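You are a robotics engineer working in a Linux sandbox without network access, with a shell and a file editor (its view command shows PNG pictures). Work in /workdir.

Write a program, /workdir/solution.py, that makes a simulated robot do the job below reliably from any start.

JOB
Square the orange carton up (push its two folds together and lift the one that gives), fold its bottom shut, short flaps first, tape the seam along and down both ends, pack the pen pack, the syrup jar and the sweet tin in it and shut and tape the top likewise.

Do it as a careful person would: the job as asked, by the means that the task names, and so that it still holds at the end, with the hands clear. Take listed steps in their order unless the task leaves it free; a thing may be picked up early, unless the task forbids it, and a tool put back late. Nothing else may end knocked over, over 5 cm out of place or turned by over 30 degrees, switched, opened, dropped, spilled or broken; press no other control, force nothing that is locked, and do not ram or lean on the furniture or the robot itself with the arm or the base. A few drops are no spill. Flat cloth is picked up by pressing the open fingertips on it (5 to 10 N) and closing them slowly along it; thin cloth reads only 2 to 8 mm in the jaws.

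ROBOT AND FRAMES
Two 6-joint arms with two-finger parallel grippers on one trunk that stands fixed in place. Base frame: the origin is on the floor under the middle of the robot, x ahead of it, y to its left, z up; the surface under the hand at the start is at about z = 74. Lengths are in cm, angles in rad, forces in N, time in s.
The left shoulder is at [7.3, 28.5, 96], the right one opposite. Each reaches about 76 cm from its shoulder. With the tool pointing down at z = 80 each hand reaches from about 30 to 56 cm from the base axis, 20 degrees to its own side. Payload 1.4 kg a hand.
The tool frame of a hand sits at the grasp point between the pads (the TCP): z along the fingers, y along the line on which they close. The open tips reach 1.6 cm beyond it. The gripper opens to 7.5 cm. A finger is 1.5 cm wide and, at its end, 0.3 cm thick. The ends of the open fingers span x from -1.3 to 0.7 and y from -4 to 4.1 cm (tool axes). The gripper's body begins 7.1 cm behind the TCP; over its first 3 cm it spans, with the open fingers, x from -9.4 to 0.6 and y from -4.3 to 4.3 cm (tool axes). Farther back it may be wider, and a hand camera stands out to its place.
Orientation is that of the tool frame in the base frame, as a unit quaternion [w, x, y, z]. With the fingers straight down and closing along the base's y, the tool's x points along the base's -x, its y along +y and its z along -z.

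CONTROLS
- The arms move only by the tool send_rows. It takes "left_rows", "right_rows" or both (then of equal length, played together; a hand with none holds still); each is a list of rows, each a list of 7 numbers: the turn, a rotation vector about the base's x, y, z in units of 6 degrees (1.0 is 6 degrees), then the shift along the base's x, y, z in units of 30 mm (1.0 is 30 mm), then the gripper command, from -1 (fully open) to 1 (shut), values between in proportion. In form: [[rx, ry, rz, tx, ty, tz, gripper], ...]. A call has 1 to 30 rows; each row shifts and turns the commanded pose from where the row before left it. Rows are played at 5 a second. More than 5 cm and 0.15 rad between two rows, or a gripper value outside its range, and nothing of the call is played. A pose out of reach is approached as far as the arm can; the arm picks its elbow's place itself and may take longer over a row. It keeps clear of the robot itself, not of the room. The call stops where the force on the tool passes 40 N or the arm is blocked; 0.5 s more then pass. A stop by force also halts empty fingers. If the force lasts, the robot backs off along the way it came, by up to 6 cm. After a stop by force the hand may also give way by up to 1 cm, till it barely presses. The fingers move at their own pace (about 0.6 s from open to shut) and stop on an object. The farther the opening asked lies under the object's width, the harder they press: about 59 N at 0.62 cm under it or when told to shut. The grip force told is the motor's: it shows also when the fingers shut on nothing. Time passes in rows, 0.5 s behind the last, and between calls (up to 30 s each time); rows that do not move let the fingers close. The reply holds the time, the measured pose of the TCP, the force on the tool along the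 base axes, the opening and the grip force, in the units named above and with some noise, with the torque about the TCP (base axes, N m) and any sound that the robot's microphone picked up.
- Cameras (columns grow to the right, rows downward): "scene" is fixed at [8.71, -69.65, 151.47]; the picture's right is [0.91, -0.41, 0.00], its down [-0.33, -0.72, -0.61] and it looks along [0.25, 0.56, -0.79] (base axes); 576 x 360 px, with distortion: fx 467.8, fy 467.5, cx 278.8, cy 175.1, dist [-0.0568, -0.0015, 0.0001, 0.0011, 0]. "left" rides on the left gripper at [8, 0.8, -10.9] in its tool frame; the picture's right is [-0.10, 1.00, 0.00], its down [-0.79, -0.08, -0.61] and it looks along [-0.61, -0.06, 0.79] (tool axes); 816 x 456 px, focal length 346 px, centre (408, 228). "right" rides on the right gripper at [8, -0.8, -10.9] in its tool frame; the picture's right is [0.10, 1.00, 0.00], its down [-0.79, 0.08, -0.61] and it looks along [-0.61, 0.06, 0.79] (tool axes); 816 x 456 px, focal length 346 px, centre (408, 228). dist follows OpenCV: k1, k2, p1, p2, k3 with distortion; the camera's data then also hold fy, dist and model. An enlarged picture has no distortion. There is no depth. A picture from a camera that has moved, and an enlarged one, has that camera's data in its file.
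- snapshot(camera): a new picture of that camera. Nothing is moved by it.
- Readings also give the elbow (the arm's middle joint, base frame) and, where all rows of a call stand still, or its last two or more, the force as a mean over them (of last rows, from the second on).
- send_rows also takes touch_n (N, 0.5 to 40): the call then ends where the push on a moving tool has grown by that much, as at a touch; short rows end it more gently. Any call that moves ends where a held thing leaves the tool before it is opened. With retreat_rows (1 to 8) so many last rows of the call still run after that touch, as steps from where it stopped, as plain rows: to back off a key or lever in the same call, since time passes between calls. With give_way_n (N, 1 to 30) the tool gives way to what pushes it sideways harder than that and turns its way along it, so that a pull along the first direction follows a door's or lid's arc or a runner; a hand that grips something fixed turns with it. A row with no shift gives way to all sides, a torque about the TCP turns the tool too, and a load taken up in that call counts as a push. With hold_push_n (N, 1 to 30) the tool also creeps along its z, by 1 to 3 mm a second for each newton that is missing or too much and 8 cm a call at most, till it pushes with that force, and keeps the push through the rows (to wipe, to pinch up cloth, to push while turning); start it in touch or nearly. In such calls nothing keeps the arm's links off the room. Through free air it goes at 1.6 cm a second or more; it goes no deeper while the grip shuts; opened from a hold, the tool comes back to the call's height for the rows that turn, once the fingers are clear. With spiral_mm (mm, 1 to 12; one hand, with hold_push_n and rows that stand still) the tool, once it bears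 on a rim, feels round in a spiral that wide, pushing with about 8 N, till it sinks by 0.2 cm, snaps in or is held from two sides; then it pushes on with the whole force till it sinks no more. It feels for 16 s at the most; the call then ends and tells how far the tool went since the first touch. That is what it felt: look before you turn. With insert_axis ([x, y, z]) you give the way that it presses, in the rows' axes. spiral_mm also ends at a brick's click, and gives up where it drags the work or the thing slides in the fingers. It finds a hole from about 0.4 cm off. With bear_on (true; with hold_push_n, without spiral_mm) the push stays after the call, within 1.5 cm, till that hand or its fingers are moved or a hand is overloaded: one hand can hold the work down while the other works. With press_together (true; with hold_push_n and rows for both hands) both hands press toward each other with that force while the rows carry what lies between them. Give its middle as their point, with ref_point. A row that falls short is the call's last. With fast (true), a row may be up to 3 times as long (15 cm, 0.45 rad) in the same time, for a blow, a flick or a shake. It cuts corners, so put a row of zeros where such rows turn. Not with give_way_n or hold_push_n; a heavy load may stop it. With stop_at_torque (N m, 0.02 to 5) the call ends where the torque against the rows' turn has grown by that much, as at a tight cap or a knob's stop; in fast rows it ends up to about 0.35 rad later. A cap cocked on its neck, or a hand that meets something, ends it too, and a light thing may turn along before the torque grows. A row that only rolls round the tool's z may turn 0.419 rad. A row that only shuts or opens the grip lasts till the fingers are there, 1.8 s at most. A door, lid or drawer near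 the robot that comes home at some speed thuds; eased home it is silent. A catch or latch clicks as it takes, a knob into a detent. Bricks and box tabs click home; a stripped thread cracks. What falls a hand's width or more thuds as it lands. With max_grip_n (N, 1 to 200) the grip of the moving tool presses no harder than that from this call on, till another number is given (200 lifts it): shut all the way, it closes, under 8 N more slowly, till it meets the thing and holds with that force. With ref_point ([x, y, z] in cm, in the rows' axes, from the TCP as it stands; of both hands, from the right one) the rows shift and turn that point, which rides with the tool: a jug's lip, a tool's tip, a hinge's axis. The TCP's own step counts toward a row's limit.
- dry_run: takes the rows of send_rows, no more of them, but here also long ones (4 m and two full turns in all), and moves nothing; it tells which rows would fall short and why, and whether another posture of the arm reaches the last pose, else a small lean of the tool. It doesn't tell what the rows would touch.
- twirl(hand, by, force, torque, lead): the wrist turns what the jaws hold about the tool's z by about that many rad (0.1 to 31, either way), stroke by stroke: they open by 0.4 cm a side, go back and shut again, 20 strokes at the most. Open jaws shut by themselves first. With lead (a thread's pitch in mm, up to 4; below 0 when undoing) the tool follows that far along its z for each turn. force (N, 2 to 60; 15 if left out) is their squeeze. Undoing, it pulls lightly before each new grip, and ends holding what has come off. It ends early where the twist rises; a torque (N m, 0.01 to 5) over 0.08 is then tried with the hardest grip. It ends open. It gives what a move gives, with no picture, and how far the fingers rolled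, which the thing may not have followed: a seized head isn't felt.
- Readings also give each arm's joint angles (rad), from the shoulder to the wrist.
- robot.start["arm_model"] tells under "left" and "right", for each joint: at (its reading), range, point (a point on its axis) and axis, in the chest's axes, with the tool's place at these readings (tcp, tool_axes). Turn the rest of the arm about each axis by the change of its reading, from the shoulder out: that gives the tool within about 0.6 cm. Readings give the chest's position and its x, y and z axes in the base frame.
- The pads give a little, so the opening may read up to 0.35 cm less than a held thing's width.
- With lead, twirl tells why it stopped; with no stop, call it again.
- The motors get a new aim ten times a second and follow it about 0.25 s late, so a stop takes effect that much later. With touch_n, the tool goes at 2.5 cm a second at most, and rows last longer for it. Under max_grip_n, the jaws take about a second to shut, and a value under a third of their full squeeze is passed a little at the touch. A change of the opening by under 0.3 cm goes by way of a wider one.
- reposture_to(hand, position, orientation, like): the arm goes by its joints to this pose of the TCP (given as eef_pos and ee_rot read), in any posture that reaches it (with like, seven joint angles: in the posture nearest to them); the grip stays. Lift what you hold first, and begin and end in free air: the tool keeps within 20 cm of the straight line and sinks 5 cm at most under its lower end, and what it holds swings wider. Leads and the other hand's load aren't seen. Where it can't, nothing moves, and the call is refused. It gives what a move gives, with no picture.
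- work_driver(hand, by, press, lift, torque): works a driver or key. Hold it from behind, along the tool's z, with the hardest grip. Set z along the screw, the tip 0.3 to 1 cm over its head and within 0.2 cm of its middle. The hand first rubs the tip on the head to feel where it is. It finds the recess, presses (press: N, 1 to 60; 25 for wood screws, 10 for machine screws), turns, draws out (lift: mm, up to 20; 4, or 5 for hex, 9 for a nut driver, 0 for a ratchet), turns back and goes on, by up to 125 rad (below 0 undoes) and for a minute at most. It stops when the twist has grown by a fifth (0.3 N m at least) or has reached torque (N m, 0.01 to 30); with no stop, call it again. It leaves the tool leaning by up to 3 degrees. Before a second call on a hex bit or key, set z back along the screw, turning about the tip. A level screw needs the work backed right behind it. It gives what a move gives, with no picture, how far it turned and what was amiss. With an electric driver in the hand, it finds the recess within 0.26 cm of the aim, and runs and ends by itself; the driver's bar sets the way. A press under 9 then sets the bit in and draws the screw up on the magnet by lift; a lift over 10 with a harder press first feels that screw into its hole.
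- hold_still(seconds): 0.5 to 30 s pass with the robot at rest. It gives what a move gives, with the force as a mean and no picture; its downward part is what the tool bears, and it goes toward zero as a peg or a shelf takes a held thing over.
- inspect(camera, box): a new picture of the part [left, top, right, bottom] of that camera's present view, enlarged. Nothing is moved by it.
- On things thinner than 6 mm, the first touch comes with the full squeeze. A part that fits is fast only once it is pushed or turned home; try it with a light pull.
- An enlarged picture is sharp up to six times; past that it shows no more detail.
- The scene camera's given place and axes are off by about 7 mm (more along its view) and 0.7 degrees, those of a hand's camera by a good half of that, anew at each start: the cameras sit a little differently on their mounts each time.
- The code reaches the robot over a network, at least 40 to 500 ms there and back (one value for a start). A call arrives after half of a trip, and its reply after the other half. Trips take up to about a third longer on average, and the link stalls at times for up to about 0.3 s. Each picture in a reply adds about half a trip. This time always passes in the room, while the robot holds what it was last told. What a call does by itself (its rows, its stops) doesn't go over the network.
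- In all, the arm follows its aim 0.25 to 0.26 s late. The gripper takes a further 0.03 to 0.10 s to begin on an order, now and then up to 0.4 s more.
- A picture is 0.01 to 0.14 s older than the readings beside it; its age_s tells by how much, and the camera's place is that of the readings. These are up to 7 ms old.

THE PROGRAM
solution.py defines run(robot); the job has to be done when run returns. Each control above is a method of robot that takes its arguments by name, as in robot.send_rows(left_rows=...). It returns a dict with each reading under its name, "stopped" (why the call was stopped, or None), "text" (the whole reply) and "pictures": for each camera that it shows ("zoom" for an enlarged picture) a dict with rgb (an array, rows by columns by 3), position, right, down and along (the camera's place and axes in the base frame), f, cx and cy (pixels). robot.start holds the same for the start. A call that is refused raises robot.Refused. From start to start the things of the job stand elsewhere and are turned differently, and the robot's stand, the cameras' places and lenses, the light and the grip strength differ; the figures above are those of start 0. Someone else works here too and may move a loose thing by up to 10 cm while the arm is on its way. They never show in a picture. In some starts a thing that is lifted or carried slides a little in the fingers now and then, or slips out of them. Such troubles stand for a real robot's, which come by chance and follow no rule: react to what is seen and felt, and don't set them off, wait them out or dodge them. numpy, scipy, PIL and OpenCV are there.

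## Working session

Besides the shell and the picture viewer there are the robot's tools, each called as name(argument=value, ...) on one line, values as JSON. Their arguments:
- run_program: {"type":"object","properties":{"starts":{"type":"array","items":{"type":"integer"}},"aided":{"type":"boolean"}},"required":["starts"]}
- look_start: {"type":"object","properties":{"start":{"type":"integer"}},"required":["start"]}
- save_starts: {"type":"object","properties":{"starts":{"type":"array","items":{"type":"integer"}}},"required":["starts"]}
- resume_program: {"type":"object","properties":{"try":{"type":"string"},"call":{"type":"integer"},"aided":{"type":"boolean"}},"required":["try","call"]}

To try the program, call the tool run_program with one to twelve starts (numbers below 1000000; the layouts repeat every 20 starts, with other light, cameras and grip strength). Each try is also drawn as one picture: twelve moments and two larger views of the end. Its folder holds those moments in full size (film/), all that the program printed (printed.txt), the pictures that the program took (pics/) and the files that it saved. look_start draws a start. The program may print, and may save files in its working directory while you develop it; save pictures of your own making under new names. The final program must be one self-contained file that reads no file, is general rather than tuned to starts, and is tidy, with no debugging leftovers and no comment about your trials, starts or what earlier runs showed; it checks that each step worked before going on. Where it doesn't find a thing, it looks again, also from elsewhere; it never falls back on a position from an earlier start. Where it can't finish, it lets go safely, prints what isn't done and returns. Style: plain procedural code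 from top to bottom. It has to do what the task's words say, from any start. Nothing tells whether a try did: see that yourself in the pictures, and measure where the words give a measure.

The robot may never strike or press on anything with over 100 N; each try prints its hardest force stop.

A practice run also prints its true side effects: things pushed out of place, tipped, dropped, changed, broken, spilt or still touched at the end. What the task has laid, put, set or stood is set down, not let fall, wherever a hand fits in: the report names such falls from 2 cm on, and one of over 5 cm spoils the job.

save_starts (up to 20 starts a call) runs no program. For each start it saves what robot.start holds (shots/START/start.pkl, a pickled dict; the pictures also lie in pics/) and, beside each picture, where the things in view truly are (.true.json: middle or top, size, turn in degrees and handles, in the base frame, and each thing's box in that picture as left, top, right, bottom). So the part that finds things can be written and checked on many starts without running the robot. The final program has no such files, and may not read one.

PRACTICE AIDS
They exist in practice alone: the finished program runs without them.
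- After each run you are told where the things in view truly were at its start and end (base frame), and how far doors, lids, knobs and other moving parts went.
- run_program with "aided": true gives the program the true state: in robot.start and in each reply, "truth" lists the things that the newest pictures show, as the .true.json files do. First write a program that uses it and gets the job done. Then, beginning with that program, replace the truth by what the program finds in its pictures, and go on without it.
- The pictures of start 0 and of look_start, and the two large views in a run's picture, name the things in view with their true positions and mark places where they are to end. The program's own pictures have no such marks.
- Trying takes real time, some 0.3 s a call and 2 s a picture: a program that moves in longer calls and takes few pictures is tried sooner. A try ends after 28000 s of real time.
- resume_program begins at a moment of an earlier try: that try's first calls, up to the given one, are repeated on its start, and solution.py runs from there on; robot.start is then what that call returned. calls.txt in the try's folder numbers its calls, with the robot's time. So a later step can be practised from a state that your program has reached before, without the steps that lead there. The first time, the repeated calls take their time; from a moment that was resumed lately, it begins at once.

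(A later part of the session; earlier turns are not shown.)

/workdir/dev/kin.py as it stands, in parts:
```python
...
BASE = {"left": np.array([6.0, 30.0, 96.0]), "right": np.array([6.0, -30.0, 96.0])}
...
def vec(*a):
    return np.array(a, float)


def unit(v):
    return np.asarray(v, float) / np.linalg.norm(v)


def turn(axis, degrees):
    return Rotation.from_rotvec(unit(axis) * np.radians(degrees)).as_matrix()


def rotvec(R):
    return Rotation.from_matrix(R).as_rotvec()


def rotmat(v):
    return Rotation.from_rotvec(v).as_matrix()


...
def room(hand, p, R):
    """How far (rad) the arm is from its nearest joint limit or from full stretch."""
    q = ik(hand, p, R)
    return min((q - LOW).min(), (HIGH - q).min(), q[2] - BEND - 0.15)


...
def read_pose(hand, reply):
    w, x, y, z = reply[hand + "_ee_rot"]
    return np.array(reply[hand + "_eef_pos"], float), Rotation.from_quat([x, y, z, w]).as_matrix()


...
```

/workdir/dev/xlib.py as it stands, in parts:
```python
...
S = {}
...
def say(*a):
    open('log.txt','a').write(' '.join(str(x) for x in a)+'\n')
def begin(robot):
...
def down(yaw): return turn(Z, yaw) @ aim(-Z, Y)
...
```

resume_program(try="025_start18", call=57, aided=true)

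```text
start 18: the program ran to its end; ended at 118 s after 28 calls; force stops 0; side effects: kit carton front bottom is still touched; picture: runs/027_start18/film.png
truly, at the start (base frame, cm): orange carton middle [33.8, -3.1, 74.2], turned -76.0 degrees; pen pack middle [52.5, 2.1, 75.1], turned -57.0 degrees; orange carton inside top [29.0, -4.3, 81.8], turned -76.0 degrees; syrup jar middle [55.7, 31.8, 75.9], turned -92.0 degrees; sweet tin middle [44.6, 18.7, 75.4], turned 117.0 degrees; orange carton back wall middle [37.5, -17.7, 75.1], turned to 178.0 degrees (shut 90.0, open 0.0); orange carton back bottom flap middle [28.4, -20.0, 75.1], turned to 0.0 degrees (shut 90.0, open 0.0); orange carton front bottom flap middle [24.7, -5.4, 74.2], turned to 0.0 degrees (shut 90.0, open 0.0); orange carton left wall middle [33.1, -0.2, 74.8], turned to 2.0 degrees (shut 90.0, open 0.0); orange carton left bottom flap middle [24.3, -2.4, 74.8], turned to 0.0 degrees (shut 90.0, open 0.0); orange carton right wall middle [38.2, -20.6, 74.4], turned to 2.0 degrees (shut 90.0, open 0.0); orange carton right bottom flap middle [29.5, -22.8, 74.4], turned to -0.0 degrees (shut 90.0, open 0.0); orange carton back top flap middle [46.6, -15.4, 75.1], turned to 0.0 degrees (shut 90.0, open 0.0); orange carton front top flap middle [42.9, -0.8, 74.2], turned to 0.0 degrees (shut 90.0, open 0.0); orange carton left top flap middle [41.8, 2.0, 74.8], turned to 0.0 degrees (shut 90.0, open 0.0); orange carton right top flap middle [46.9, -18.4, 74.4], turned to -0.0 degrees (shut 90.0, open 0.0)
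truly, at the end (base frame, cm): orange carton middle [37.0, 3.3, 87.2], turned -168.0 degrees; pen pack middle [52.5, 2.1, 75.1], turned -57.0 degrees; orange carton inside top [38.6, -4.2, 92.1], turned -168.0 degrees; syrup jar middle [55.7, 31.8, 75.9], turned -92.0 degrees; sweet tin middle [44.6, 18.7, 75.4], turned 117.0 degrees; orange carton front bottom flap middle [37.0, 3.2, 96.6], turned to 1.2 degrees (shut 90.0, open 0.0); orange carton right bottom flap middle [29.4, -6.1, 96.2], turned to 1.3 degrees (shut 90.0, open 0.0); orange carton right wall middle [29.3, -6.1, 87.2], turned to 99.1 degrees (shut 90.0, open 0.0); orange carton left bottom flap middle [50.2, -1.7, 96.2], turned to 0.0 degrees (shut 90.0, open 0.0); orange carton back bottom flap middle [42.5, -11.1, 96.5], turned to 0.0 degrees (shut 90.0, open 0.0); orange carton left wall middle [50.2, -1.6, 87.2], turned to 99.1 degrees (shut 90.0, open 0.0); orange carton back wall middle [42.5, -11.1, 87.1], turned to 80.9 degrees (shut 90.0, open 0.0); orange carton front top flap middle [37.0, 3.2, 77.8], turned to 1.4 degrees (shut 90.0, open 0.0); orange carton right top flap middle [29.3, -6.1, 78.2], turned to 0.1 degrees (shut 90.0, open 0.0); orange carton left top flap middle [50.2, -1.6, 78.2], turned to 0.0 degrees (shut 90.0, open 0.0); orange carton back top flap middle [42.5, -11.0, 77.8], turned to 0.1 degrees (shut 90.0, open 0.0)
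truly, parts that move: orange carton back wall turns from 90 (shut) to 0 (open) degrees: 178 at the start, 80.3 to 178 on the way, 80.9 at the end; orange carton back bottom flap turns from 90 (shut) to 0 (open) degrees: 0 at the start, 0 to 0 on the way, 0 at the end; orange carton front bottom flap turns from 90 (shut) to 0 (open) degrees: 0 at the start, 0 to 1.4 on the way, 1.2 at the end; orange carton left wall turns from 90 (shut) to 0 (open) degrees: 2 at the start, 2 to 99.7 on the way, 99.1 at the end; orange carton left bottom flap turns from 90 (shut) to 0 (open) degrees: 0 at the start, 0 to 0 on the way, 0 at the end; orange carton right wall turns from 90 (shut) to 0 (open) degrees: 2 at the start, 2 to 99.7 on the way, 99.1 at the end; orange carton right bottom flap turns from 90 (shut) to 0 (open) degrees: -0 at the start, -0 to 8.4 on the way, 1.3 at the end; orange carton back top flap turns from 90 (shut) to 0 (open) degrees: 0 at the start, 0 to 0.1 on the way, 0.1 at the end
```

```bash
cd /workdir && ./lg; ./sheet - 3 0 8 .85
```

```text
lt 26
61 pinch r1 l0 f1 b0 L(35.5 2.5 97.6) F(-0.3 0.6 1.0) g0.27 R(25.6 -20.9 97.5) F(-0.2 0.1 0.3)  fb=1 ft=2 rb=1 rw=92 C(36.7 3.1 87.2)-168,90
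62 pre t25 r1 l0 f1 b0 L(35.5 2.5 97.6) F(-0.3 0.6 0.8) g0.27 R(26.9 -18.0 99.0) F(-0.2 0.4 0.3)  fb=1 ft=2 rb=1 rw=92 C(36.7 3.1 87.2)-168,90
63 pre t25 r1 l0 f1 b0 L(35.5 2.5 97.6) F(-0.3 0.6 0.8) g0.27 R(24.9 -10.4 99.0) F(0.5 0.5 -0.8)  fb=1 ft=2 rb=1 rw=92 C(36.7 3.1 87.2)-168,90
64 a30 t25 r8 l0 f1 b0 L(35.6 2.6 97.6) F(-0.4 0.5 1.1) g0.27 R(29.5 -9.1 99.0) F(2.0 1.3 -2.7)  fb=1 ft=1 rb=8 rw=99 C(37.0 3.3 87.2)-168,90
65 a60 t25 r8 l0 f1 b0 L(35.6 2.6 97.6) F(-0.4 0.5 1.1) g0.27 R(29.5 -9.1 99.0) F(7.7 7.6 -17.2)  fb=1 ft=1 rb=8 rw=99 C(37.0 3.3 87.2)-168,90
66 a90 t20 r8 l0 f1 b0 L(35.6 2.6 97.6) F(-0.4 0.5 1.1) g0.27 R(29.5 -9.1 99.0) F(8.6 12.1 -29.0)  fb=1 ft=1 rb=8 rw=99 C(37.0 3.3 87.2)-168,90
67 a110 t14 r8 l0 f1 b0 L(35.6 2.6 97.6) F(-0.4 0.5 1.1) g0.27 R(29.5 -9.1 99.0) F(6.0 13.2 -33.5)  fb=1 ft=1 rb=8 rw=99 C(37.0 3.3 87.2)-168,90
68 a130 t10 r8 l0 f1 b0 L(35.6 2.6 97.6) F(-0.4 0.5 1.1) g0.27 R(29.5 -9.1 99.0) F(5.5 15.1 -39.4)  fb=1 ft=1 rb=8 rw=99 C(37.0 3.3 87.2)-168,90
69 a145 t10 r8 l0 f1 b0 L(35.6 2.6 97.6) F(-0.4 0.5 1.1) g0.27 R(29.4 -8.9 98.8) F(7.0 17.1 -43.3)  fb=1 ft=1 rb=8 rw=99 C(37.0 3.3 87.2)-168,90
71 up t16 r1 l0 f1 b0 L(35.6 2.6 97.6) F(-0.4 0.5 1.1) g0.27 R(30.5 -8.8 112.0) F(6.6 14.8 -32.0)  fb=1 ft=1 rb=1 rw=100 C(37.0 3.3 87.2)-168,90
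72 r1 l0 f1 b0 fb=1 ft=1 rb=1 rw=100 C(37.0 3.3 87.2)-168,90
73 over t36 r1 l0 f1 b0 L(35.6 2.6 97.6) F(-0.4 0.5 1.1) g0.27 R(34.1 -7.8 112.0) F(19.9 17.2 -36.6)  fb=1 ft=1 rb=1 rw=100 C(37.0 3.3 87.2)-168,90
74 pre t30 r1 l0 f1 b0 L(35.6 2.6 97.6) F(-0.4 0.5 1.1) g0.27 R(34.1 -7.8 112.0) F(22.0 21.3 -47.4)  fb=1 ft=1 rb=1 rw=100 C(37.0 3.3 87.2)-168,90
75 a0 t24 r1 l0 f1 b0 L(35.6 2.6 97.6) F(-0.4 0.5 1.1) g0.27 R(31.2 -8.9 111.9) F(17.4 20.1 -47.6)  fb=1 ft=1 rb=1 rw=100 C(37.0 3.3 87.2)-168,90
76 a30 t18 r1 l0 f1 b0 L(35.6 2.6 97.6) F(-0.4 0.5 1.1) g0.27 R(28.7 -9.4 111.4) F(12.5 18.1 -46.0)  fb=1 ft=1 rb=1 rw=100 C(37.0 3.3 87.2)-168,90
77 a60 t14 r1 l0 f1 b0 L(35.6 2.6 97.6) F(-0.4 0.5 1.1) g0.27 R(26.8 -9.9 109.5) F(9.9 17.0 -44.1)  fb=1 ft=1 rb=1 rw=100 C(37.0 3.3 87.2)-168,90
78 a90 t10 r1 l0 f1 b0 L(35.6 2.6 97.6) F(-0.4 0.5 1.1) g0.27 R(26.4 -9.8 107.0) F(5.9 12.4 -34.9)  fb=1 ft=1 rb=1 rw=99 C(37.0 3.3 87.2)-168,90
79 a110 t8 r1 l0 f1 b0 L(35.6 2.6 97.6) F(-0.4 0.5 1.1) g0.27 R(27.0 -9.8 105.3) F(3.5 8.7 -27.2)  fb=1 ft=1 rb=1 rw=99 C(37.0 3.3 87.2)-168,90
80 a130 t8 r1 l0 f1 b0 L(35.6 2.6 97.6) F(-0.4 0.5 1.1) g0.27 R(27.9 -9.6 104.0) F(2.8 7.7 -25.8)  fb=1 ft=1 rb=1 rw=99 C(37.0 3.3 87.2)-168,90
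81 a145 t8 r1 l0 f1 b0 L(35.6 2.6 97.6) F(-0.4 0.5 1.1) g0.27 R(28.3 -9.6 103.7) F(2.2 6.8 -23.9)  fb=1 ft=1 rb=1 rw=99 C(37.0 3.3 87.2)-168,90
83 up t22 r1 l0 f1 b0 L(35.6 2.6 97.7) F(-0.4 0.5 1.1) g0.27 R(23.5 -11.2 112.8) F(12.1 16.3 -33.1)  fb=1 ft=1 rb=1 rw=99 C(37.0 3.3 87.2)-168,90
84 r1 l0 f1 b0 fb=1 ft=1 rb=1 rw=99 C(37.0 3.3 87.2)-168,90
85 117.5 s snapshot
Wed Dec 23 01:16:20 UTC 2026
/workdir/runs/027_start18 5
```

View /workdir/v/a.png

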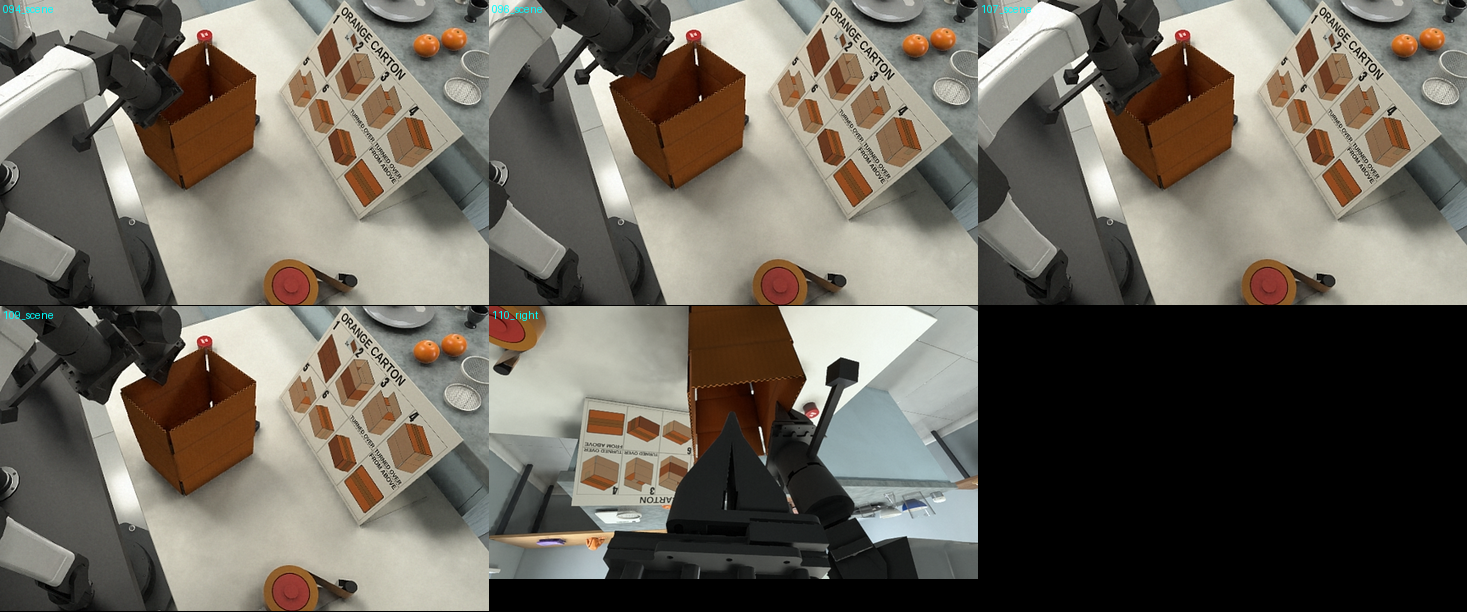

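```bash
cd /workdir && python3 - <<'E'
import pickle
exec(open('dev/kin.py').read())
np.set_printoptions(precision=1,suppress=True)
L=pickle.load(open('runs/027_start18/log.pkl','rb'))
for e in L:
    if e['S']['n'] in(65,74,80):
        print([l for l in e['text'].split('\n') if not l.startswith(('left_','right_','time_s','chest'))],[k for k in e if not k.startswith(('left_','right_'))])
        for h in BASE:
            p,R=read_pose(h,e);print(h,p,'wrist',p-R@vec(4.4,0,16.63),'cam',p+R@vec(8,0,-11),e[h+'_elbow'])
E
```

```text
['right hand out of reach, approached as far as the arm can: row 1 (row 1: the arm would meet the other arm; short by 0.8 cm and 0.0 rad)', "right joints allow a turn about the tool's z of: [1.571, 0.0]", 'stops so far: 2, the hardest at 40 N'] ['stopped', 'text', 'time_s', 'right hand out of reach, approached as far as the arm can', "right joints allow a turn about the tool's z of", 'chest position', 'chest axes', 'stops so far', 'truth', 'S']
left [35.6  2.6 97.6] wrist [ 32.4   2.  114.5] cam [ 24.   -0.3 104. ] [13.91, 21.61, 120.6]
right [29.5 -9.1 99. ] wrist [ 27.7 -12.6 115.8] cam [ 18.5 -13.2 105.8] [5.61, -30.29, 122.3]
['right hand out of reach, approached as far as the arm can: row 1 (row 1: the arm would meet the other arm; short by 1.1 cm and 0.017 rad)', "right joints allow a turn about the tool's z of: [1.571, 0.0]", 'stops so far: 2, the hardest at 40 N'] ['stopped', 'text', 'time_s', 'right hand out of reach, approached as far as the arm can', "right joints allow a turn about the tool's z of", 'chest position', 'chest axes', 'stops so far', 'truth', 'S']
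left [35.6  2.6 97.6] wrist [ 32.4   2.  114.5] cam [ 24.   -0.3 104.1] [13.91, 21.61, 120.6]
right [ 34.1  -7.8 112. ] wrist [ 29.1 -11.9 127.9] cam [ 21.8 -11.7 116.5] [8.11, -28.29, 122.39]
["right joints allow a turn about the tool's z of: [1.571, 0.0]", 'stops so far: 2, the hardest at 40 N'] ['stopped', 'text', 'time_s', "right joints allow a turn about the tool's z of", 'chest position', 'chest axes', 'stops so far', 'truth', 'S']
left [35.6  2.6 97.6] wrist [ 32.4   2.  114.5] cam [ 24.   -0.3 104.1] [13.91, 21.61, 120.6]
right [ 27.9  -9.6 104. ] wrist [ 29.1 -12.3 121. ] cam [ 18.3 -13.6 112.8] [7.99, -28.48, 122.39]
```

```bash
cd /workdir
./mk <<'E'
def run(robot):
    begin(robot);rng=np.random.default_rng(0);out=[]
    for k in range(420):
        while True:
            Q={}
            for h,sg in(('left',1),('right',-1)):
                Q[h]=(vec(rng.uniform(32,46),sg*(0 if h=='left' else 1)*rng.uniform(22,24),rng.uniform(84,104)),rotmat(rng.normal(size=3)*[.5,.4,0])@turn(X,-15*sg)@turn(Y,-20)@down(rng.uniform(-130,130)))
            d=unit(Q['left'][0]+rng.normal(size=3)*3-Q['right'][0])
            if room('left',*Q['left'])>.1 and min(room('right',Q['right'][0]+d*a,Q['right'][1]) for a in(0,12,24))>.1: break
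        rows={}
        for h in Q:
            p0,R0=S['cmd'][h];w=rotvec(Q[h][1]@R0.T)/np.radians(6);t=(Q[h][0]-p0)/3
            a=[[*map(float,w),*map(float,t),1.]];z=[[0]*6+[1.]]
            rows[h+'_rows']=a+z+[[0,0,0,*map(float,d*8),1.]] if h=='right' else z+a+z
        try:r=robot.dry_run(**rows)
        except robot.Refused as e: say(e);continue
        out.append((Q,d,r['text']))
        if k<4: say(r)
    pickle.dump(out,open('dry.pkl','wb'))
E
```

```text
(no output)
```

run_program(starts=[18], aided=true)

```text
start 18: the program ran to its end; ended at 53 s after 420 calls; force stops 0; side effects: none; picture: runs/028_start18/film.png
truly, at the start (base frame, cm): orange carton middle [33.8, -3.1, 74.2], turned -76.0 degrees; pen pack middle [52.5, 2.1, 75.1], turned -57.0 degrees; orange carton inside top [29.0, -4.3, 81.8], turned -76.0 degrees; syrup jar middle [55.7, 31.8, 75.9], turned -92.0 degrees; sweet tin middle [44.6, 18.7, 75.4], turned 117.0 degrees; orange carton back wall middle [37.5, -17.7, 75.1], turned to 178.0 degrees (shut 90.0, open 0.0); orange carton back bottom flap middle [28.4, -20.0, 75.1], turned to 0.0 degrees (shut 90.0, open 0.0); orange carton front bottom flap middle [24.7, -5.4, 74.2], turned to 0.0 degrees (shut 90.0, open 0.0); orange carton left wall middle [33.1, -0.2, 74.8], turned to 2.0 degrees (shut 90.0, open 0.0); orange carton left bottom flap middle [24.3, -2.4, 74.8], turned to 0.0 degrees (shut 90.0, open 0.0); orange carton right wall middle [38.2, -20.6, 74.4], turned to 2.0 degrees (shut 90.0, open 0.0); orange carton right bottom flap middle [29.5, -22.8, 74.4], turned to -0.0 degrees (shut 90.0, open 0.0); orange carton back top flap middle [46.6, -15.4, 75.1], turned to 0.0 degrees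 (shut 90.0, open 0.0); orange carton front top flap middle [42.9, -0.8, 74.2], turned to 0.0 degrees (shut 90.0, open 0.0); orange carton left top flap middle [41.8, 2.0, 74.8], turned to 0.0 degrees (shut 90.0, open 0.0); orange carton right top flap middle [46.9, -18.4, 74.4], turned to -0.0 degrees (shut 90.0, open 0.0)
truly, at the end (base frame, cm): orange carton middle [33.8, -3.1, 74.2], turned -76.0 degrees; pen pack middle [52.5, 2.1, 75.1], turned -57.0 degrees; orange carton inside top [29.0, -4.3, 81.8], turned -76.0 degrees; syrup jar middle [55.7, 31.8, 75.9], turned -92.0 degrees; sweet tin middle [44.6, 18.7, 75.4], turned 117.0 degrees; orange carton back wall middle [37.5, -17.7, 75.1], turned to 178.0 degrees (shut 90.0, open 0.0); orange carton back bottom flap middle [28.4, -20.0, 75.1], turned to 0.0 degrees (shut 90.0, open 0.0); orange carton front bottom flap middle [24.7, -5.4, 74.2], turned to 0.0 degrees (shut 90.0, open 0.0); orange carton left wall middle [33.1, -0.2, 74.8], turned to 2.0 degrees (shut 90.0, open 0.0); orange carton left bottom flap middle [24.3, -2.4, 74.8], turned to 0.0 degrees (shut 90.0, open 0.0); orange carton right wall middle [38.2, -20.6, 74.4], turned to 2.0 degrees (shut 90.0, open 0.0); orange carton right bottom flap middle [29.5, -22.8, 74.4], turned to -0.0 degrees (shut 90.0, open 0.0); orange carton back top flap middle [46.6, -15.4, 75.1], turned to 0.0 degrees (shut 90.0, open 0.0); orange carton front top flap middle [42.9, -0.8, 74.2], turned to 0.0 degrees (shut 90.0, open 0.0); orange carton left top flap middle [41.8, 2.0, 74.8], turned to 0.0 degrees (shut 90.0, open 0.0); orange carton right top flap middle [46.9, -18.4, 74.4], turned to -0.0 degrees (shut 90.0, open 0.0)
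truly, parts that move: orange carton back wall turns from 90 (shut) to 0 (open) degrees: 178 at the start, 178 to 178 on the way, 178 at the end; orange carton back bottom flap turns from 90 (shut) to 0 (open) degrees: 0 at the start, 0 to 0 on the way, 0 at the end; orange carton front bottom flap turns from 90 (shut) to 0 (open) degrees: 0 at the start, 0 to 0 on the way, 0 at the end; orange carton left wall turns from 90 (shut) to 0 (open) degrees: 2 at the start, 2 to 2 on the way, 2 at the end; orange carton left bottom flap turns from 90 (shut) to 0 (open) degrees: 0 at the start, 0 to 0 on the way, 0 at the end; orange carton right wall turns from 90 (shut) to 0 (open) degrees: 2 at the start, 2 to 2 on the way, 2 at the end; orange carton right bottom flap turns from 90 (shut) to 0 (open) degrees: -0 at the start, -0 to -0 on the way, -0 at the end; orange carton back top flap turns from 90 (shut) to 0 (open) degrees: 0 at the start, 0 to 0 on the way, 0 at the end
```

```bash
cd /workdir && ./lg | cut -c1-900
```

```text
{'stopped': None, 'text': 'right hand would fall short: row 3 (row 3: the arm would meet the other arm; short by 7.3 cm and 0.0 rad; another posture of the arm reaches the last pose)', 'right hand would fall short': 'row 3 (row 3: the arm would meet the other arm; short by 7.3 cm and 0.0 rad; another posture of the arm reaches the last pose)', 'truth': [{'name': 'orange carton', 'centre': [33.8, -3.1, 74.2], 'size': [21.0, 11.1, 0.4], 'yaw': -76.0, 'tilt': 0, 'foot_top_z': [74.0, 74.3]}, {'name': 'pen pack', 'centre': [52.5, 2.1, 75.1], 'size': [13.0, 4.5, 2.2], 'yaw': -57.0, 'tilt': 0, 'foot_top_z': [74.0, 76.2]}, {'name': 'orange carton inside', 'top': [29.0, -4.3, 81.8], 'size': [19.8, 13.8], 'yaw': -76.0}, {'name': 'syrup jar', 'centre':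 [55.7, 31.8, 75.9], 'size': [4.8, 4.8, 3.8], 'yaw': -92.0, 'tilt': 0, 'foot_top_z': [74.0, 77.8]}, {'name': 'sweet tin', 'centre': [44.6, 18.7, 75.4
{'stopped': None, 'text': 'every row is in reach', 'every row is in reach': '', 'truth': [{'name': 'orange carton', 'centre': [33.8, -3.1, 74.2], 'size': [21.0, 11.1, 0.4], 'yaw': -76.0, 'tilt': 0, 'foot_top_z': [74.0, 74.3]}, {'name': 'pen pack', 'centre': [52.5, 2.1, 75.1], 'size': [13.0, 4.5, 2.2], 'yaw': -57.0, 'tilt': 0, 'foot_top_z': [74.0, 76.2]}, {'name': 'orange carton inside', 'top': [29.0, -4.3, 81.8], 'size': [19.8, 13.8], 'yaw': -76.0}, {'name': 'syrup jar', 'centre': [55.7, 31.8, 75.9], 'size': [4.8, 4.8, 3.8], 'yaw': -92.0, 'tilt': 0, 'foot_top_z': [74.0, 77.8]}, {'name': 'sweet tin', 'centre': [44.6, 18.7, 75.4], 'size': [5.2, 5.2, 2.8], 'yaw': 117.0, 'tilt': 0, 'foot_top_z': [74.0, 76.8]}, {'name': 'orange carton back wall', 'centre': [37.5, -17.7, 75.1], 'moves': 'turns', 'axis': [-0.97, -0.25, 0.0], 'pivot': [40.1, -27.8, 74.9], 'now': 178.0, 'shut_open': [90.0, 0.0]},
{'stopped': None, 'text': 'right hand would fall short: row 3 (row 3: the arm would meet the other arm; short by 0.6 cm and 0.0 rad; another posture of the arm reaches the last pose)', 'right hand would fall short': 'row 3 (row 3: the arm would meet the other arm; short by 0.6 cm and 0.0 rad; another posture of the arm reaches the last pose)', 'truth': [{'name': 'orange carton', 'centre': [33.8, -3.1, 74.2], 'size': [21.0, 11.1, 0.4], 'yaw': -76.0, 'tilt': 0, 'foot_top_z': [74.0, 74.3]}, {'name': 'pen pack', 'centre': [52.5, 2.1, 75.1], 'size': [13.0, 4.5, 2.2], 'yaw': -57.0, 'tilt': 0, 'foot_top_z': [74.0, 76.2]}, {'name': 'orange carton inside', 'top': [29.0, -4.3, 81.8], 'size': [19.8, 13.8], 'yaw': -76.0}, {'name': 'syrup jar', 'centre':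 [55.7, 31.8, 75.9], 'size': [4.8, 4.8, 3.8], 'yaw': -92.0, 'tilt': 0, 'foot_top_z': [74.0, 77.8]}, {'name': 'sweet tin', 'centre': [44.6, 18.7, 75.4
{'stopped': None, 'text': 'every row is in reach', 'every row is in reach': '', 'truth': [{'name': 'orange carton', 'centre': [33.8, -3.1, 74.2], 'size': [21.0, 11.1, 0.4], 'yaw': -76.0, 'tilt': 0, 'foot_top_z': [74.0, 74.3]}, {'name': 'pen pack', 'centre': [52.5, 2.1, 75.1], 'size': [13.0, 4.5, 2.2], 'yaw': -57.0, 'tilt': 0, 'foot_top_z': [74.0, 76.2]}, {'name': 'orange carton inside', 'top': [29.0, -4.3, 81.8], 'size': [19.8, 13.8], 'yaw': -76.0}, {'name': 'syrup jar', 'centre': [55.7, 31.8, 75.9], 'size': [4.8, 4.8, 3.8], 'yaw': -92.0, 'tilt': 0, 'foot_top_z': [74.0, 77.8]}, {'name': 'sweet tin', 'centre': [44.6, 18.7, 75.4], 'size': [5.2, 5.2, 2.8], 'yaw': 117.0, 'tilt': 0, 'foot_top_z': [74.0, 76.8]}, {'name': 'orange carton back wall', 'centre': [37.5, -17.7, 75.1], 'moves': 'turns', 'axis': [-0.97, -0.25, 0.0], 'pivot': [40.1, -27.8, 74.9], 'now': 178.0, 'shut_open': [90.0, 0.0]},
420 52.6 s dry_run
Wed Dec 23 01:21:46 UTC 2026
```

```bash
cd /workdir && ls && cat dev/kin.py && cat dev/xlib.py && cat mk lg sheet
```

```text
dev
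lg
mk
pics
runs
sheet
shots
solution.py
start0
v
import numpy as np
from scipy.spatial.transform import Rotation

TABLE = 74.0
X, Y, Z = np.eye(3)
BASE = {"left": np.array([6.0, 30.0, 96.0]), "right": np.array([6.0, -30.0, 96.0])}
LOW = np.array([-2.58, -1.536, 0.035, -1.536, 0.035, -2.059])
HIGH = np.array([2.58, 2.059, 3.054, 1.536, 3.107, 2.059])
UPPER, FORE, BEND = 26.4, np.hypot(24.5, 6.0), np.arctan2(6.0, 24.5)


def vec(*a):
    return np.array(a, float)


def unit(v):
    return np.asarray(v, float) / np.linalg.norm(v)


def turn(axis, degrees):
    return Rotation.from_rotvec(unit(axis) * np.radians(degrees)).as_matrix()


def rotvec(R):
    return Rotation.from_matrix(R).as_rotvec()


def rotmat(v):
    return Rotation.from_rotvec(v).as_matrix()


def rot_y(a):
    return np.array([[np.cos(a), 0, np.sin(a)], [0, 1, 0], [-np.sin(a), 0, np.cos(a)]])


def rot_z(a):
    return np.array([[np.cos(a), -np.sin(a), 0], [np.sin(a), np.cos(a), 0], [0, 0, 1]])


def rot_x(a):
    return np.array([[1, 0, 0], [0, np.cos(a), -np.sin(a)], [0, np.sin(a), np.cos(a)]])


def aim(z, y):
    """Tool axes with the fingers along z that close along y."""
    z = unit(z)
    y = unit(y - z * (z @ y))
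    return np.column_stack([np.cross(y, z), y, z])


def fk(hand, q):
    R0 = rot_z(q[0])
    R3 = R0 @ rot_y(q[1] + q[2] + q[3])
    p = BASE[hand] + R0 @ (2 * X + rot_y(q[1]) @ Z * UPPER + rot_y(q[1] + q[2] - BEND) @ Z * FORE) + R3 @ Z * 7.4
    R = R3 @ rot_x(q[4] - np.pi / 2) @ rot_z(q[5])
    return p + R @ vec(4.4, 0, 16.63), R


def ik(hand, p, R):
    w = p - R @ vec(4.4, 0, 16.63) - BASE[hand]
    q0 = np.arctan2(w[1], w[0])
    M = rot_z(-q0) @ R
    pitch = np.arctan2(M[0, 2], M[2, 2]) % (2 * np.pi)
    if pitch > 5.2:
        pitch -= 2 * np.pi
    q4 = np.pi / 2 - np.arcsin(np.clip(M[1, 2], -1, 1))
    q5 = np.arctan2(M[1, 0], M[1, 1])
    r, h = np.hypot(w[0], w[1]) - 2 - 7.4 * np.sin(pitch), w[2] - 7.4 * np.cos(pitch)
    c = (r * r + h * h - UPPER ** 2 - FORE ** 2) / (2 * UPPER * FORE)
    knee = np.arccos(np.clip(c, -1, 1)) if c < 1 else -np.sqrt(2 * (c - 1))
    q1 = np.arctan2(r, h) - np.arctan2(FORE * np.sin(max(knee, 0)), UPPER + FORE * np.cos(max(knee, 0)))
    return vec(q0, q1, knee + BEND, pitch - q1 - max(knee, 0) - BEND, q4, q5)


def room(hand, p, R):
    """How far (rad) the arm is from its nearest joint limit or from full stretch."""
    q = ik(hand, p, R)
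    return min((q - LOW).min(), (HIGH - q).min(), q[2] - BEND - 0.15)


def joints(hand, reply):
    q = np.delete(np.array(reply[hand + "_joint angles"], float), 2)
    if hand == "left":
        q = vec(-q[0], q[1], q[2], q[3], np.pi - q[4], -q[5])
    return q


def read_pose(hand, reply):
    w, x, y, z = reply[hand + "_ee_rot"]
    return np.array(reply[hand + "_eef_pos"], float), Rotation.from_quat([x, y, z, w]).as_matrix()


def jacobian(hand, q):
    p, R = fk(hand, q)
    columns = []
    for step in np.eye(6) * 1e-4:
        p1, R1 = fk(hand, q + step)
        columns.append(np.r_[p1 - p, rotvec(R1 @ R.T)] * 1e4)
    return np.column_stack(columns)


STIFF = vec(80, 80, 80, 10, 10, 10) * 100


def bearing(hand, p, R, force, at=None):
    """The pose to command so that the soft arm stands at (p, R) and pushes with that force at that point."""
    q = ik(hand, p, R)
    moment = np.zeros(3) if at is None else np.cross(at - p, force)
    p0, R0 = fk(hand, q)
    p1, R1 = fk(hand, np.clip(q + jacobian(hand, q).T @ np.r_[force, moment] / STIFF, LOW, HIGH))
    return p + p1 - p0, R1 @ R0.T @ R

import time, pickle
np.set_printoptions(precision=1, suppress=True, linewidth=200)
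S = {}
LOG = []
def say(*a):
    open('log.txt','a').write(' '.join(str(x) for x in a)+'\n')
def begin(robot):
    S['robot'] = robot; S['truth'] = {}
    r = robot.start
    if RESUME:
        import base64
        S.update(pickle.loads(base64.b64decode(RESUME)));S['n']-=1;note(r);return
    S['scene']=r['pictures']['scene'];S['n']=-1
    note(r)
    S['cmd'] = {h: read_pose(h, r) for h in BASE}
    S['grip'] = {h: 1.0 if r[h+'_gripper_force']>5 else 1 - r[h + '_finger_gap'] / 3.75 for h in BASE}
def note(r):
    if 'left_eef_pos' in r: S['r'] = r
    S['seen']=set();S['n']+=1
    for t in r.get('truth', []):
        n=t['name'].replace('orange carton ', '');S['truth'][n] = t;S['seen'].add(n)
    LOG.append({k:v for k,v in r.items() if k!='pictures'}|{'S':{k:(dict(v) if isinstance(v,dict) else v) for k,v in S.items() if k not in('robot','r','scene')}|{'r':{k:v for k,v in S['r'].items() if k not in('pictures','truth','text','arm_model')},'scene':{k:v for k,v in S['scene'].items() if k!='rgb'}}})
    pickle.dump(LOG,open('log.pkl','wb'))
    return r
def pose(h): return read_pose(h, S['r'])
def sync(h): S['cmd'][h]=pose(h)
def state(tag='',hands=('left','right')):
    r=S['r'];T=S['truth']
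    s=f"{S['n']} {tag} "
    for h in hands: s+=f"{h[0].upper()}{fmt(r[h+'_eef_pos'])} F{fmt(felt(h))} {'g'+str(r[h+'_finger_gap']) if 0<r[h+'_finger_gap']<7.4 else ''} "
    s+=' '.join(''.join(w[0] for w in n.split()[:2])+f"={T[n]['now']:.0f}" for n in sorted(T) if 'now' in T[n] and n in S['seen'] and abs(T[n]['now'])>.5 and n not in('left wall','back wall'))
    if 'orange carton' in S['seen']: c=T['orange carton'];s+=f" C{fmt(c['centre'])}{c['yaw']:.0f},{c['tilt']}"
    pass
    for k in r:
        if 'sound' in k or 'heard' in k: s+=f' {k}:{r[k]}'
    say(s)
def follow(paths, **kw):
    n = max(len(p) for p in paths.values())
    for i in range(0, n, 30):
        args = {}
        for h, path in paths.items():
            rows = []
            for k in range(i, min(n, i + 30)):
                p, R, g = path[min(k, len(path) - 1)]
                p0, R0 = S['cmd'][h]
                rows.append([*map(float, rotvec(R @ R0.T) / np.radians(6)), *map(float, (p - p0) / 3), float(np.clip(g,-1,1))])
                S['cmd'][h] = (p, R); S['grip'][h] = g
            args[h + '_rows'] = rows
        r = note(S['robot'].send_rows(**args, **kw))
        if r['stopped']:
            for h in paths: sync(h)
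            say('STOP',r['stopped'])
            return r
    return r
def line(a, b, g, step=3, ang=.12, n=None):
    w = rotvec(b[1] @ a[1].T)
    n = n or int(max(1, np.ceil(np.linalg.norm(b[0] - a[0]) / step), np.ceil(np.linalg.norm(w) / ang)))
    return [(a[0] + (b[0] - a[0]) * k / n, rotmat(w * k / n) @ a[1], g) for k in range(1, n + 1)]
def route(h, pts, gap=None, step=3, ang=.12):
    g = S['grip'][h] if gap is None else 1 - gap / 3.75
    a = S['cmd'][h]; out = []
    for p, R in pts:
        b = (a[0] if p is None else np.array(p, float), a[1] if R is None else R)
        out += line(a, b, g, step, ang); a = b
    m=min(room(h,p,R) for p,R,_ in out)
    if m<0: say('WARN room',h,round(m,2),ik(h,*a))
    return out
def go(h, p=None, R=None, gap=None, step=3, ang=.12, **kw):
    return follow({h: route(h, [(p, R)], gap, step, ang)}, **kw)
def by(h, d, **kw): return go(h, S['cmd'][h][0] + np.array(d, float), **kw)
def project(c, P):
    q = (np.atleast_2d(P) - c['position']) @ np.array([c['right'], c['down'], c['along']]).T
    return q[:, :2] / q[:, 2:] * c['f'] + [c['cx'], c['cy']]
def snap(cam='scene'):
    return note(S['robot'].snapshot(camera=cam))['pictures'][cam]
def zoom(p, size):
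    if 'scene' not in S: S['scene'] = S['robot'].start.get('pictures',{}).get('scene') or snap()
    c = S['scene']; u, v = project(c, np.array(p, float))[0]; w = size * c['f'] / np.linalg.norm(p - c['position']) / 2
    u=np.clip(u,w*1.6,576-w*1.6);v=np.clip(v,w,360-w)
    return note(S['robot'].inspect(camera='scene', box=[int(max(0,u - w * 1.6)), int(max(0,v - w)), int(min(576,u + w * 1.6)), int(min(360,v + w))]))['pictures']['zoom']
def down(yaw): return turn(Z, yaw) @ aim(-Z, Y)
def heading(deg): return vec(np.cos(np.radians(deg)), np.sin(np.radians(deg)), 0)
def felt(h, at=None):
    """force of the tool on the world from the give of the joints"""
    p,R=pose(h);q=joints(h,S['r']);J=jacobian(h,q);d=ik(h,*S['cmd'][h])-q
    r=np.zeros(3) if at is None else at-p
    Jp=J[:3]+np.cross(J[3:].T,r).T
    w=1/vec(70,110,110,8,8,8)
    return np.linalg.lstsq(Jp.T*w[:,None],d*STIFF*w,rcond=None)[0]
def tip(h): p,R=pose(h);return p+R[:,2]*1.6
def at(p,R): return (p-R[:,2]*1.6,R)
def fmt(v): return '('+' '.join('%.1f'%x for x in v)+')'
def mount(h):
    s=1 if h=='left' else -1
    r=unit([-.102*s,.995,0]);a=unit([-.609,-.0625*s,.79]);a=unit(a-r*(a@r))
    return vec(8,.8*s,-10.9),np.column_stack([r,np.cross(a,r),a])
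def zoomh(h,p,size):
    P,R=pose(h);t,M=mount(h);q=(p-P-R@t)@(R@M);u,v=q[:2]/q[2]*346.4+[408,228];w=max(38,size*346.4/q[2]/2)
    u=np.clip(u,w*1.79,816-w*1.79);v=np.clip(v,w,456-w)
    return note(S['robot'].inspect(camera=h, box=[int(max(0,u - w * 1.79)), int(max(0,v - w)), int(min(816,u + w * 1.79)), int(min(456,v + w))]))['pictures']['zoom']
ROLLER=vec(14.15,-5,0)
def gun_axes(fwd,theta):
    f=heading(fwd);t=np.radians(theta)
    gx=-Z*np.cos(t)+f*np.sin(t);gy=-Z*np.sin(t)-f*np.cos(t)
    return np.column_stack([gx,gy,np.cross(gx,gy)])
def gun_tool(p,Rg,grip,beta):
    "tool pose that puts the roller's middle at p"
    return p+Rg@(grip-ROLLER),Rg@turn(Y,-beta)@aim(-Z,Y)
def loaded(hand,p,R,loads):
    q=ik(hand,p,R);W=np.zeros(6)
    for f,a in loads: W+=np.r_[f,np.cross(a-p,f)]
    p0,R0=fk(hand,q);p1,R1=fk(hand,np.clip(q+jacobian(hand,q).T@W/STIFF,LOW,HIGH))
    return p+p1-p0,R1@R0.T@R
def gun_cmd(p,Rg,grip,beta,F=np.zeros(3)):
    return loaded('right',*gun_tool(p,Rg,grip,beta),[(Z*4.3,p+Rg@(vec(2.5,-.3,0)-ROLLER)),(F,p)])
def gun_now(grip,beta):
    p,R=pose('right');Rg=R@(turn(Y,-beta)@aim(-Z,Y)).T
    return p-Rg@(grip-ROLLER),Rg
def gun_felt(grip,beta):
    h='right';a,Rg=gun_now(grip,beta)
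    p,R=pose(h);q=joints(h,S['r']);J=jacobian(h,q);d=(ik(h,*S['cmd'][h])-q)*STIFF
    d-=J.T@np.r_[Z*4.3,np.cross(a+Rg@(vec(2.5,-.3,0)-ROLLER)-p,Z*4.3)]
    Jp=J[:3]+np.cross(J[3:].T,a-p).T;w=1/vec(70,110,110,8,8,8)
    return np.linalg.lstsq(Jp.T*w[:,None],d*w,rcond=None)[0]
def extra():
    return [l for l in S['r']['text'].split('\n') if not l.startswith(('left_','right_','time_s','chest'))]
def clamp_axes(h,u,phi,gam=52):
    if h=='left': return aim(u*np.sin(1.0)-Z*np.cos(1.0),-u)
    n=u if h=='left' else -u;v=np.cross(Z,u);d=v*np.cos(np.radians(phi))-Z*np.sin(np.radians(phi))
    z=n*np.sin(np.radians(gam))+d*np.cos(np.radians(gam));x=unit(n-z*(n@z))
    return np.column_stack([x,np.cross(z,x),z])
def clamp_pose(h,c,yaw,phi,half,F):
    u=heading(yaw);n=u if h=='left' else -u;R=clamp_axes(h,u,phi);p=c-n*half
    return bearing(h,p-R@vec(.6*(h=='right'),0,1.6),R,n*F+Z*min(F,.4),p)
def clamp(steps,gaps=(0,6),step=2,ang=.1):
    P={'left':[],'right':[]};a=dict(S['cmd'])
    for s in steps:
        b={h:clamp_pose(h,*s) for h in P}
        n=max(len(line(a[h],b[h],0,step,ang)) for h in P)
        for h,g in zip(P,gaps):P[h]+=line(a[h],b[h],1-g/3.75,n=n)
        a=b
    say('room',[round(min(room(h,p,R) for p,R,_ in P[h]),2) for h in P])
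    return follow(P)
def leaned(yaw,t): return turn(heading(yaw+90),-t)@down(yaw)
def least_lean(h,p,yaw,lo=0):
    for t in range(lo,80,2):
        if room(h,*at(p,leaned(yaw,t)))>.15: return t
    say('no lean',p);return 60
def flaps(w='bottom'): return ' '.join(f"{k[0]}{S['truth'][k+' '+w+' flap']['now']:.0f}"+('' if k+' '+w+' flap' in S['seen'] else '?') for k in('right','left','front','back'))
def resync(h):
    by(h,[0,0,.3]);by(h,[0,0,-.3]);sync(h)
#!/usr/bin/env python3
# mk [run call]: experiment from stdin -> solution.py
import sys,glob,pickle,base64,ast
res=''
if len(sys.argv)>2:
    f=glob.glob('/workdir/runs/%03d_*/**/log.pkl'%int(sys.argv[1]),recursive=True)[0]
    e=[x for x in pickle.load(open(f,'rb')) if x['S']['n']==int(sys.argv[2])][-1]
    res=base64.b64encode(pickle.dumps(e['S'])).decode()
s=open('/workdir/dev/kin.py').read()+'\nRESUME=%r\n'%res+open('/workdir/dev/xlib.py').read()+sys.stdin.read()
ast.parse(s);open('/workdir/solution.py','w').write(s)
#!/bin/bash
cd /workdir; d=$(ls -d runs/* | sort -t/ -k2 -n | tail -1); [ -n "$1" ] && d=$(ls -d runs/$1_*); cat $(find $d -name log.txt); tail -n 8 $d/printed.txt; tail -1 $d/calls.txt; date
#!/usr/bin/env python3
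import sys,glob,os
from PIL import Image,ImageDraw
# sheet [run-prefix|-] [cols] [from] [to] [scale] [filter]
a=sys.argv[1:]+[None]*6
d=sorted(glob.glob('/workdir/runs/*'),key=lambda s:int(os.path.basename(s).split('_')[0]))
d=d[-1] if a[0] in(None,'-') else [x for x in d if int(os.path.basename(x).split('_')[0])==int(a[0])][0]
cols=int(a[1] or 3);fs=[f for f in sorted(glob.glob(d+'/pics/*.png')) if not os.path.basename(f).startswith('000') and (a[5] or '') in os.path.basename(f)]
fs=fs[int(a[2] or 0):int(a[3] or 999)];sc=float(a[4] or 1);w,h=int(576*sc),int(360*sc)
W=Image.new('RGB',(w*cols,h*((len(fs)+cols-1)//cols)))
for k,f in enumerate(fs):
    i=Image.open(f).convert('RGB');i=i.resize((w,int(i.height*w/i.width)),Image.LANCZOS);ImageDraw.Draw(i).text((3,3),os.path.basename(f)[:-4],fill=(0,255,255));W.paste(i,(k%cols*w,k//cols*h))
W.save('/workdir/v/a.png');print(d,len(fs))
```

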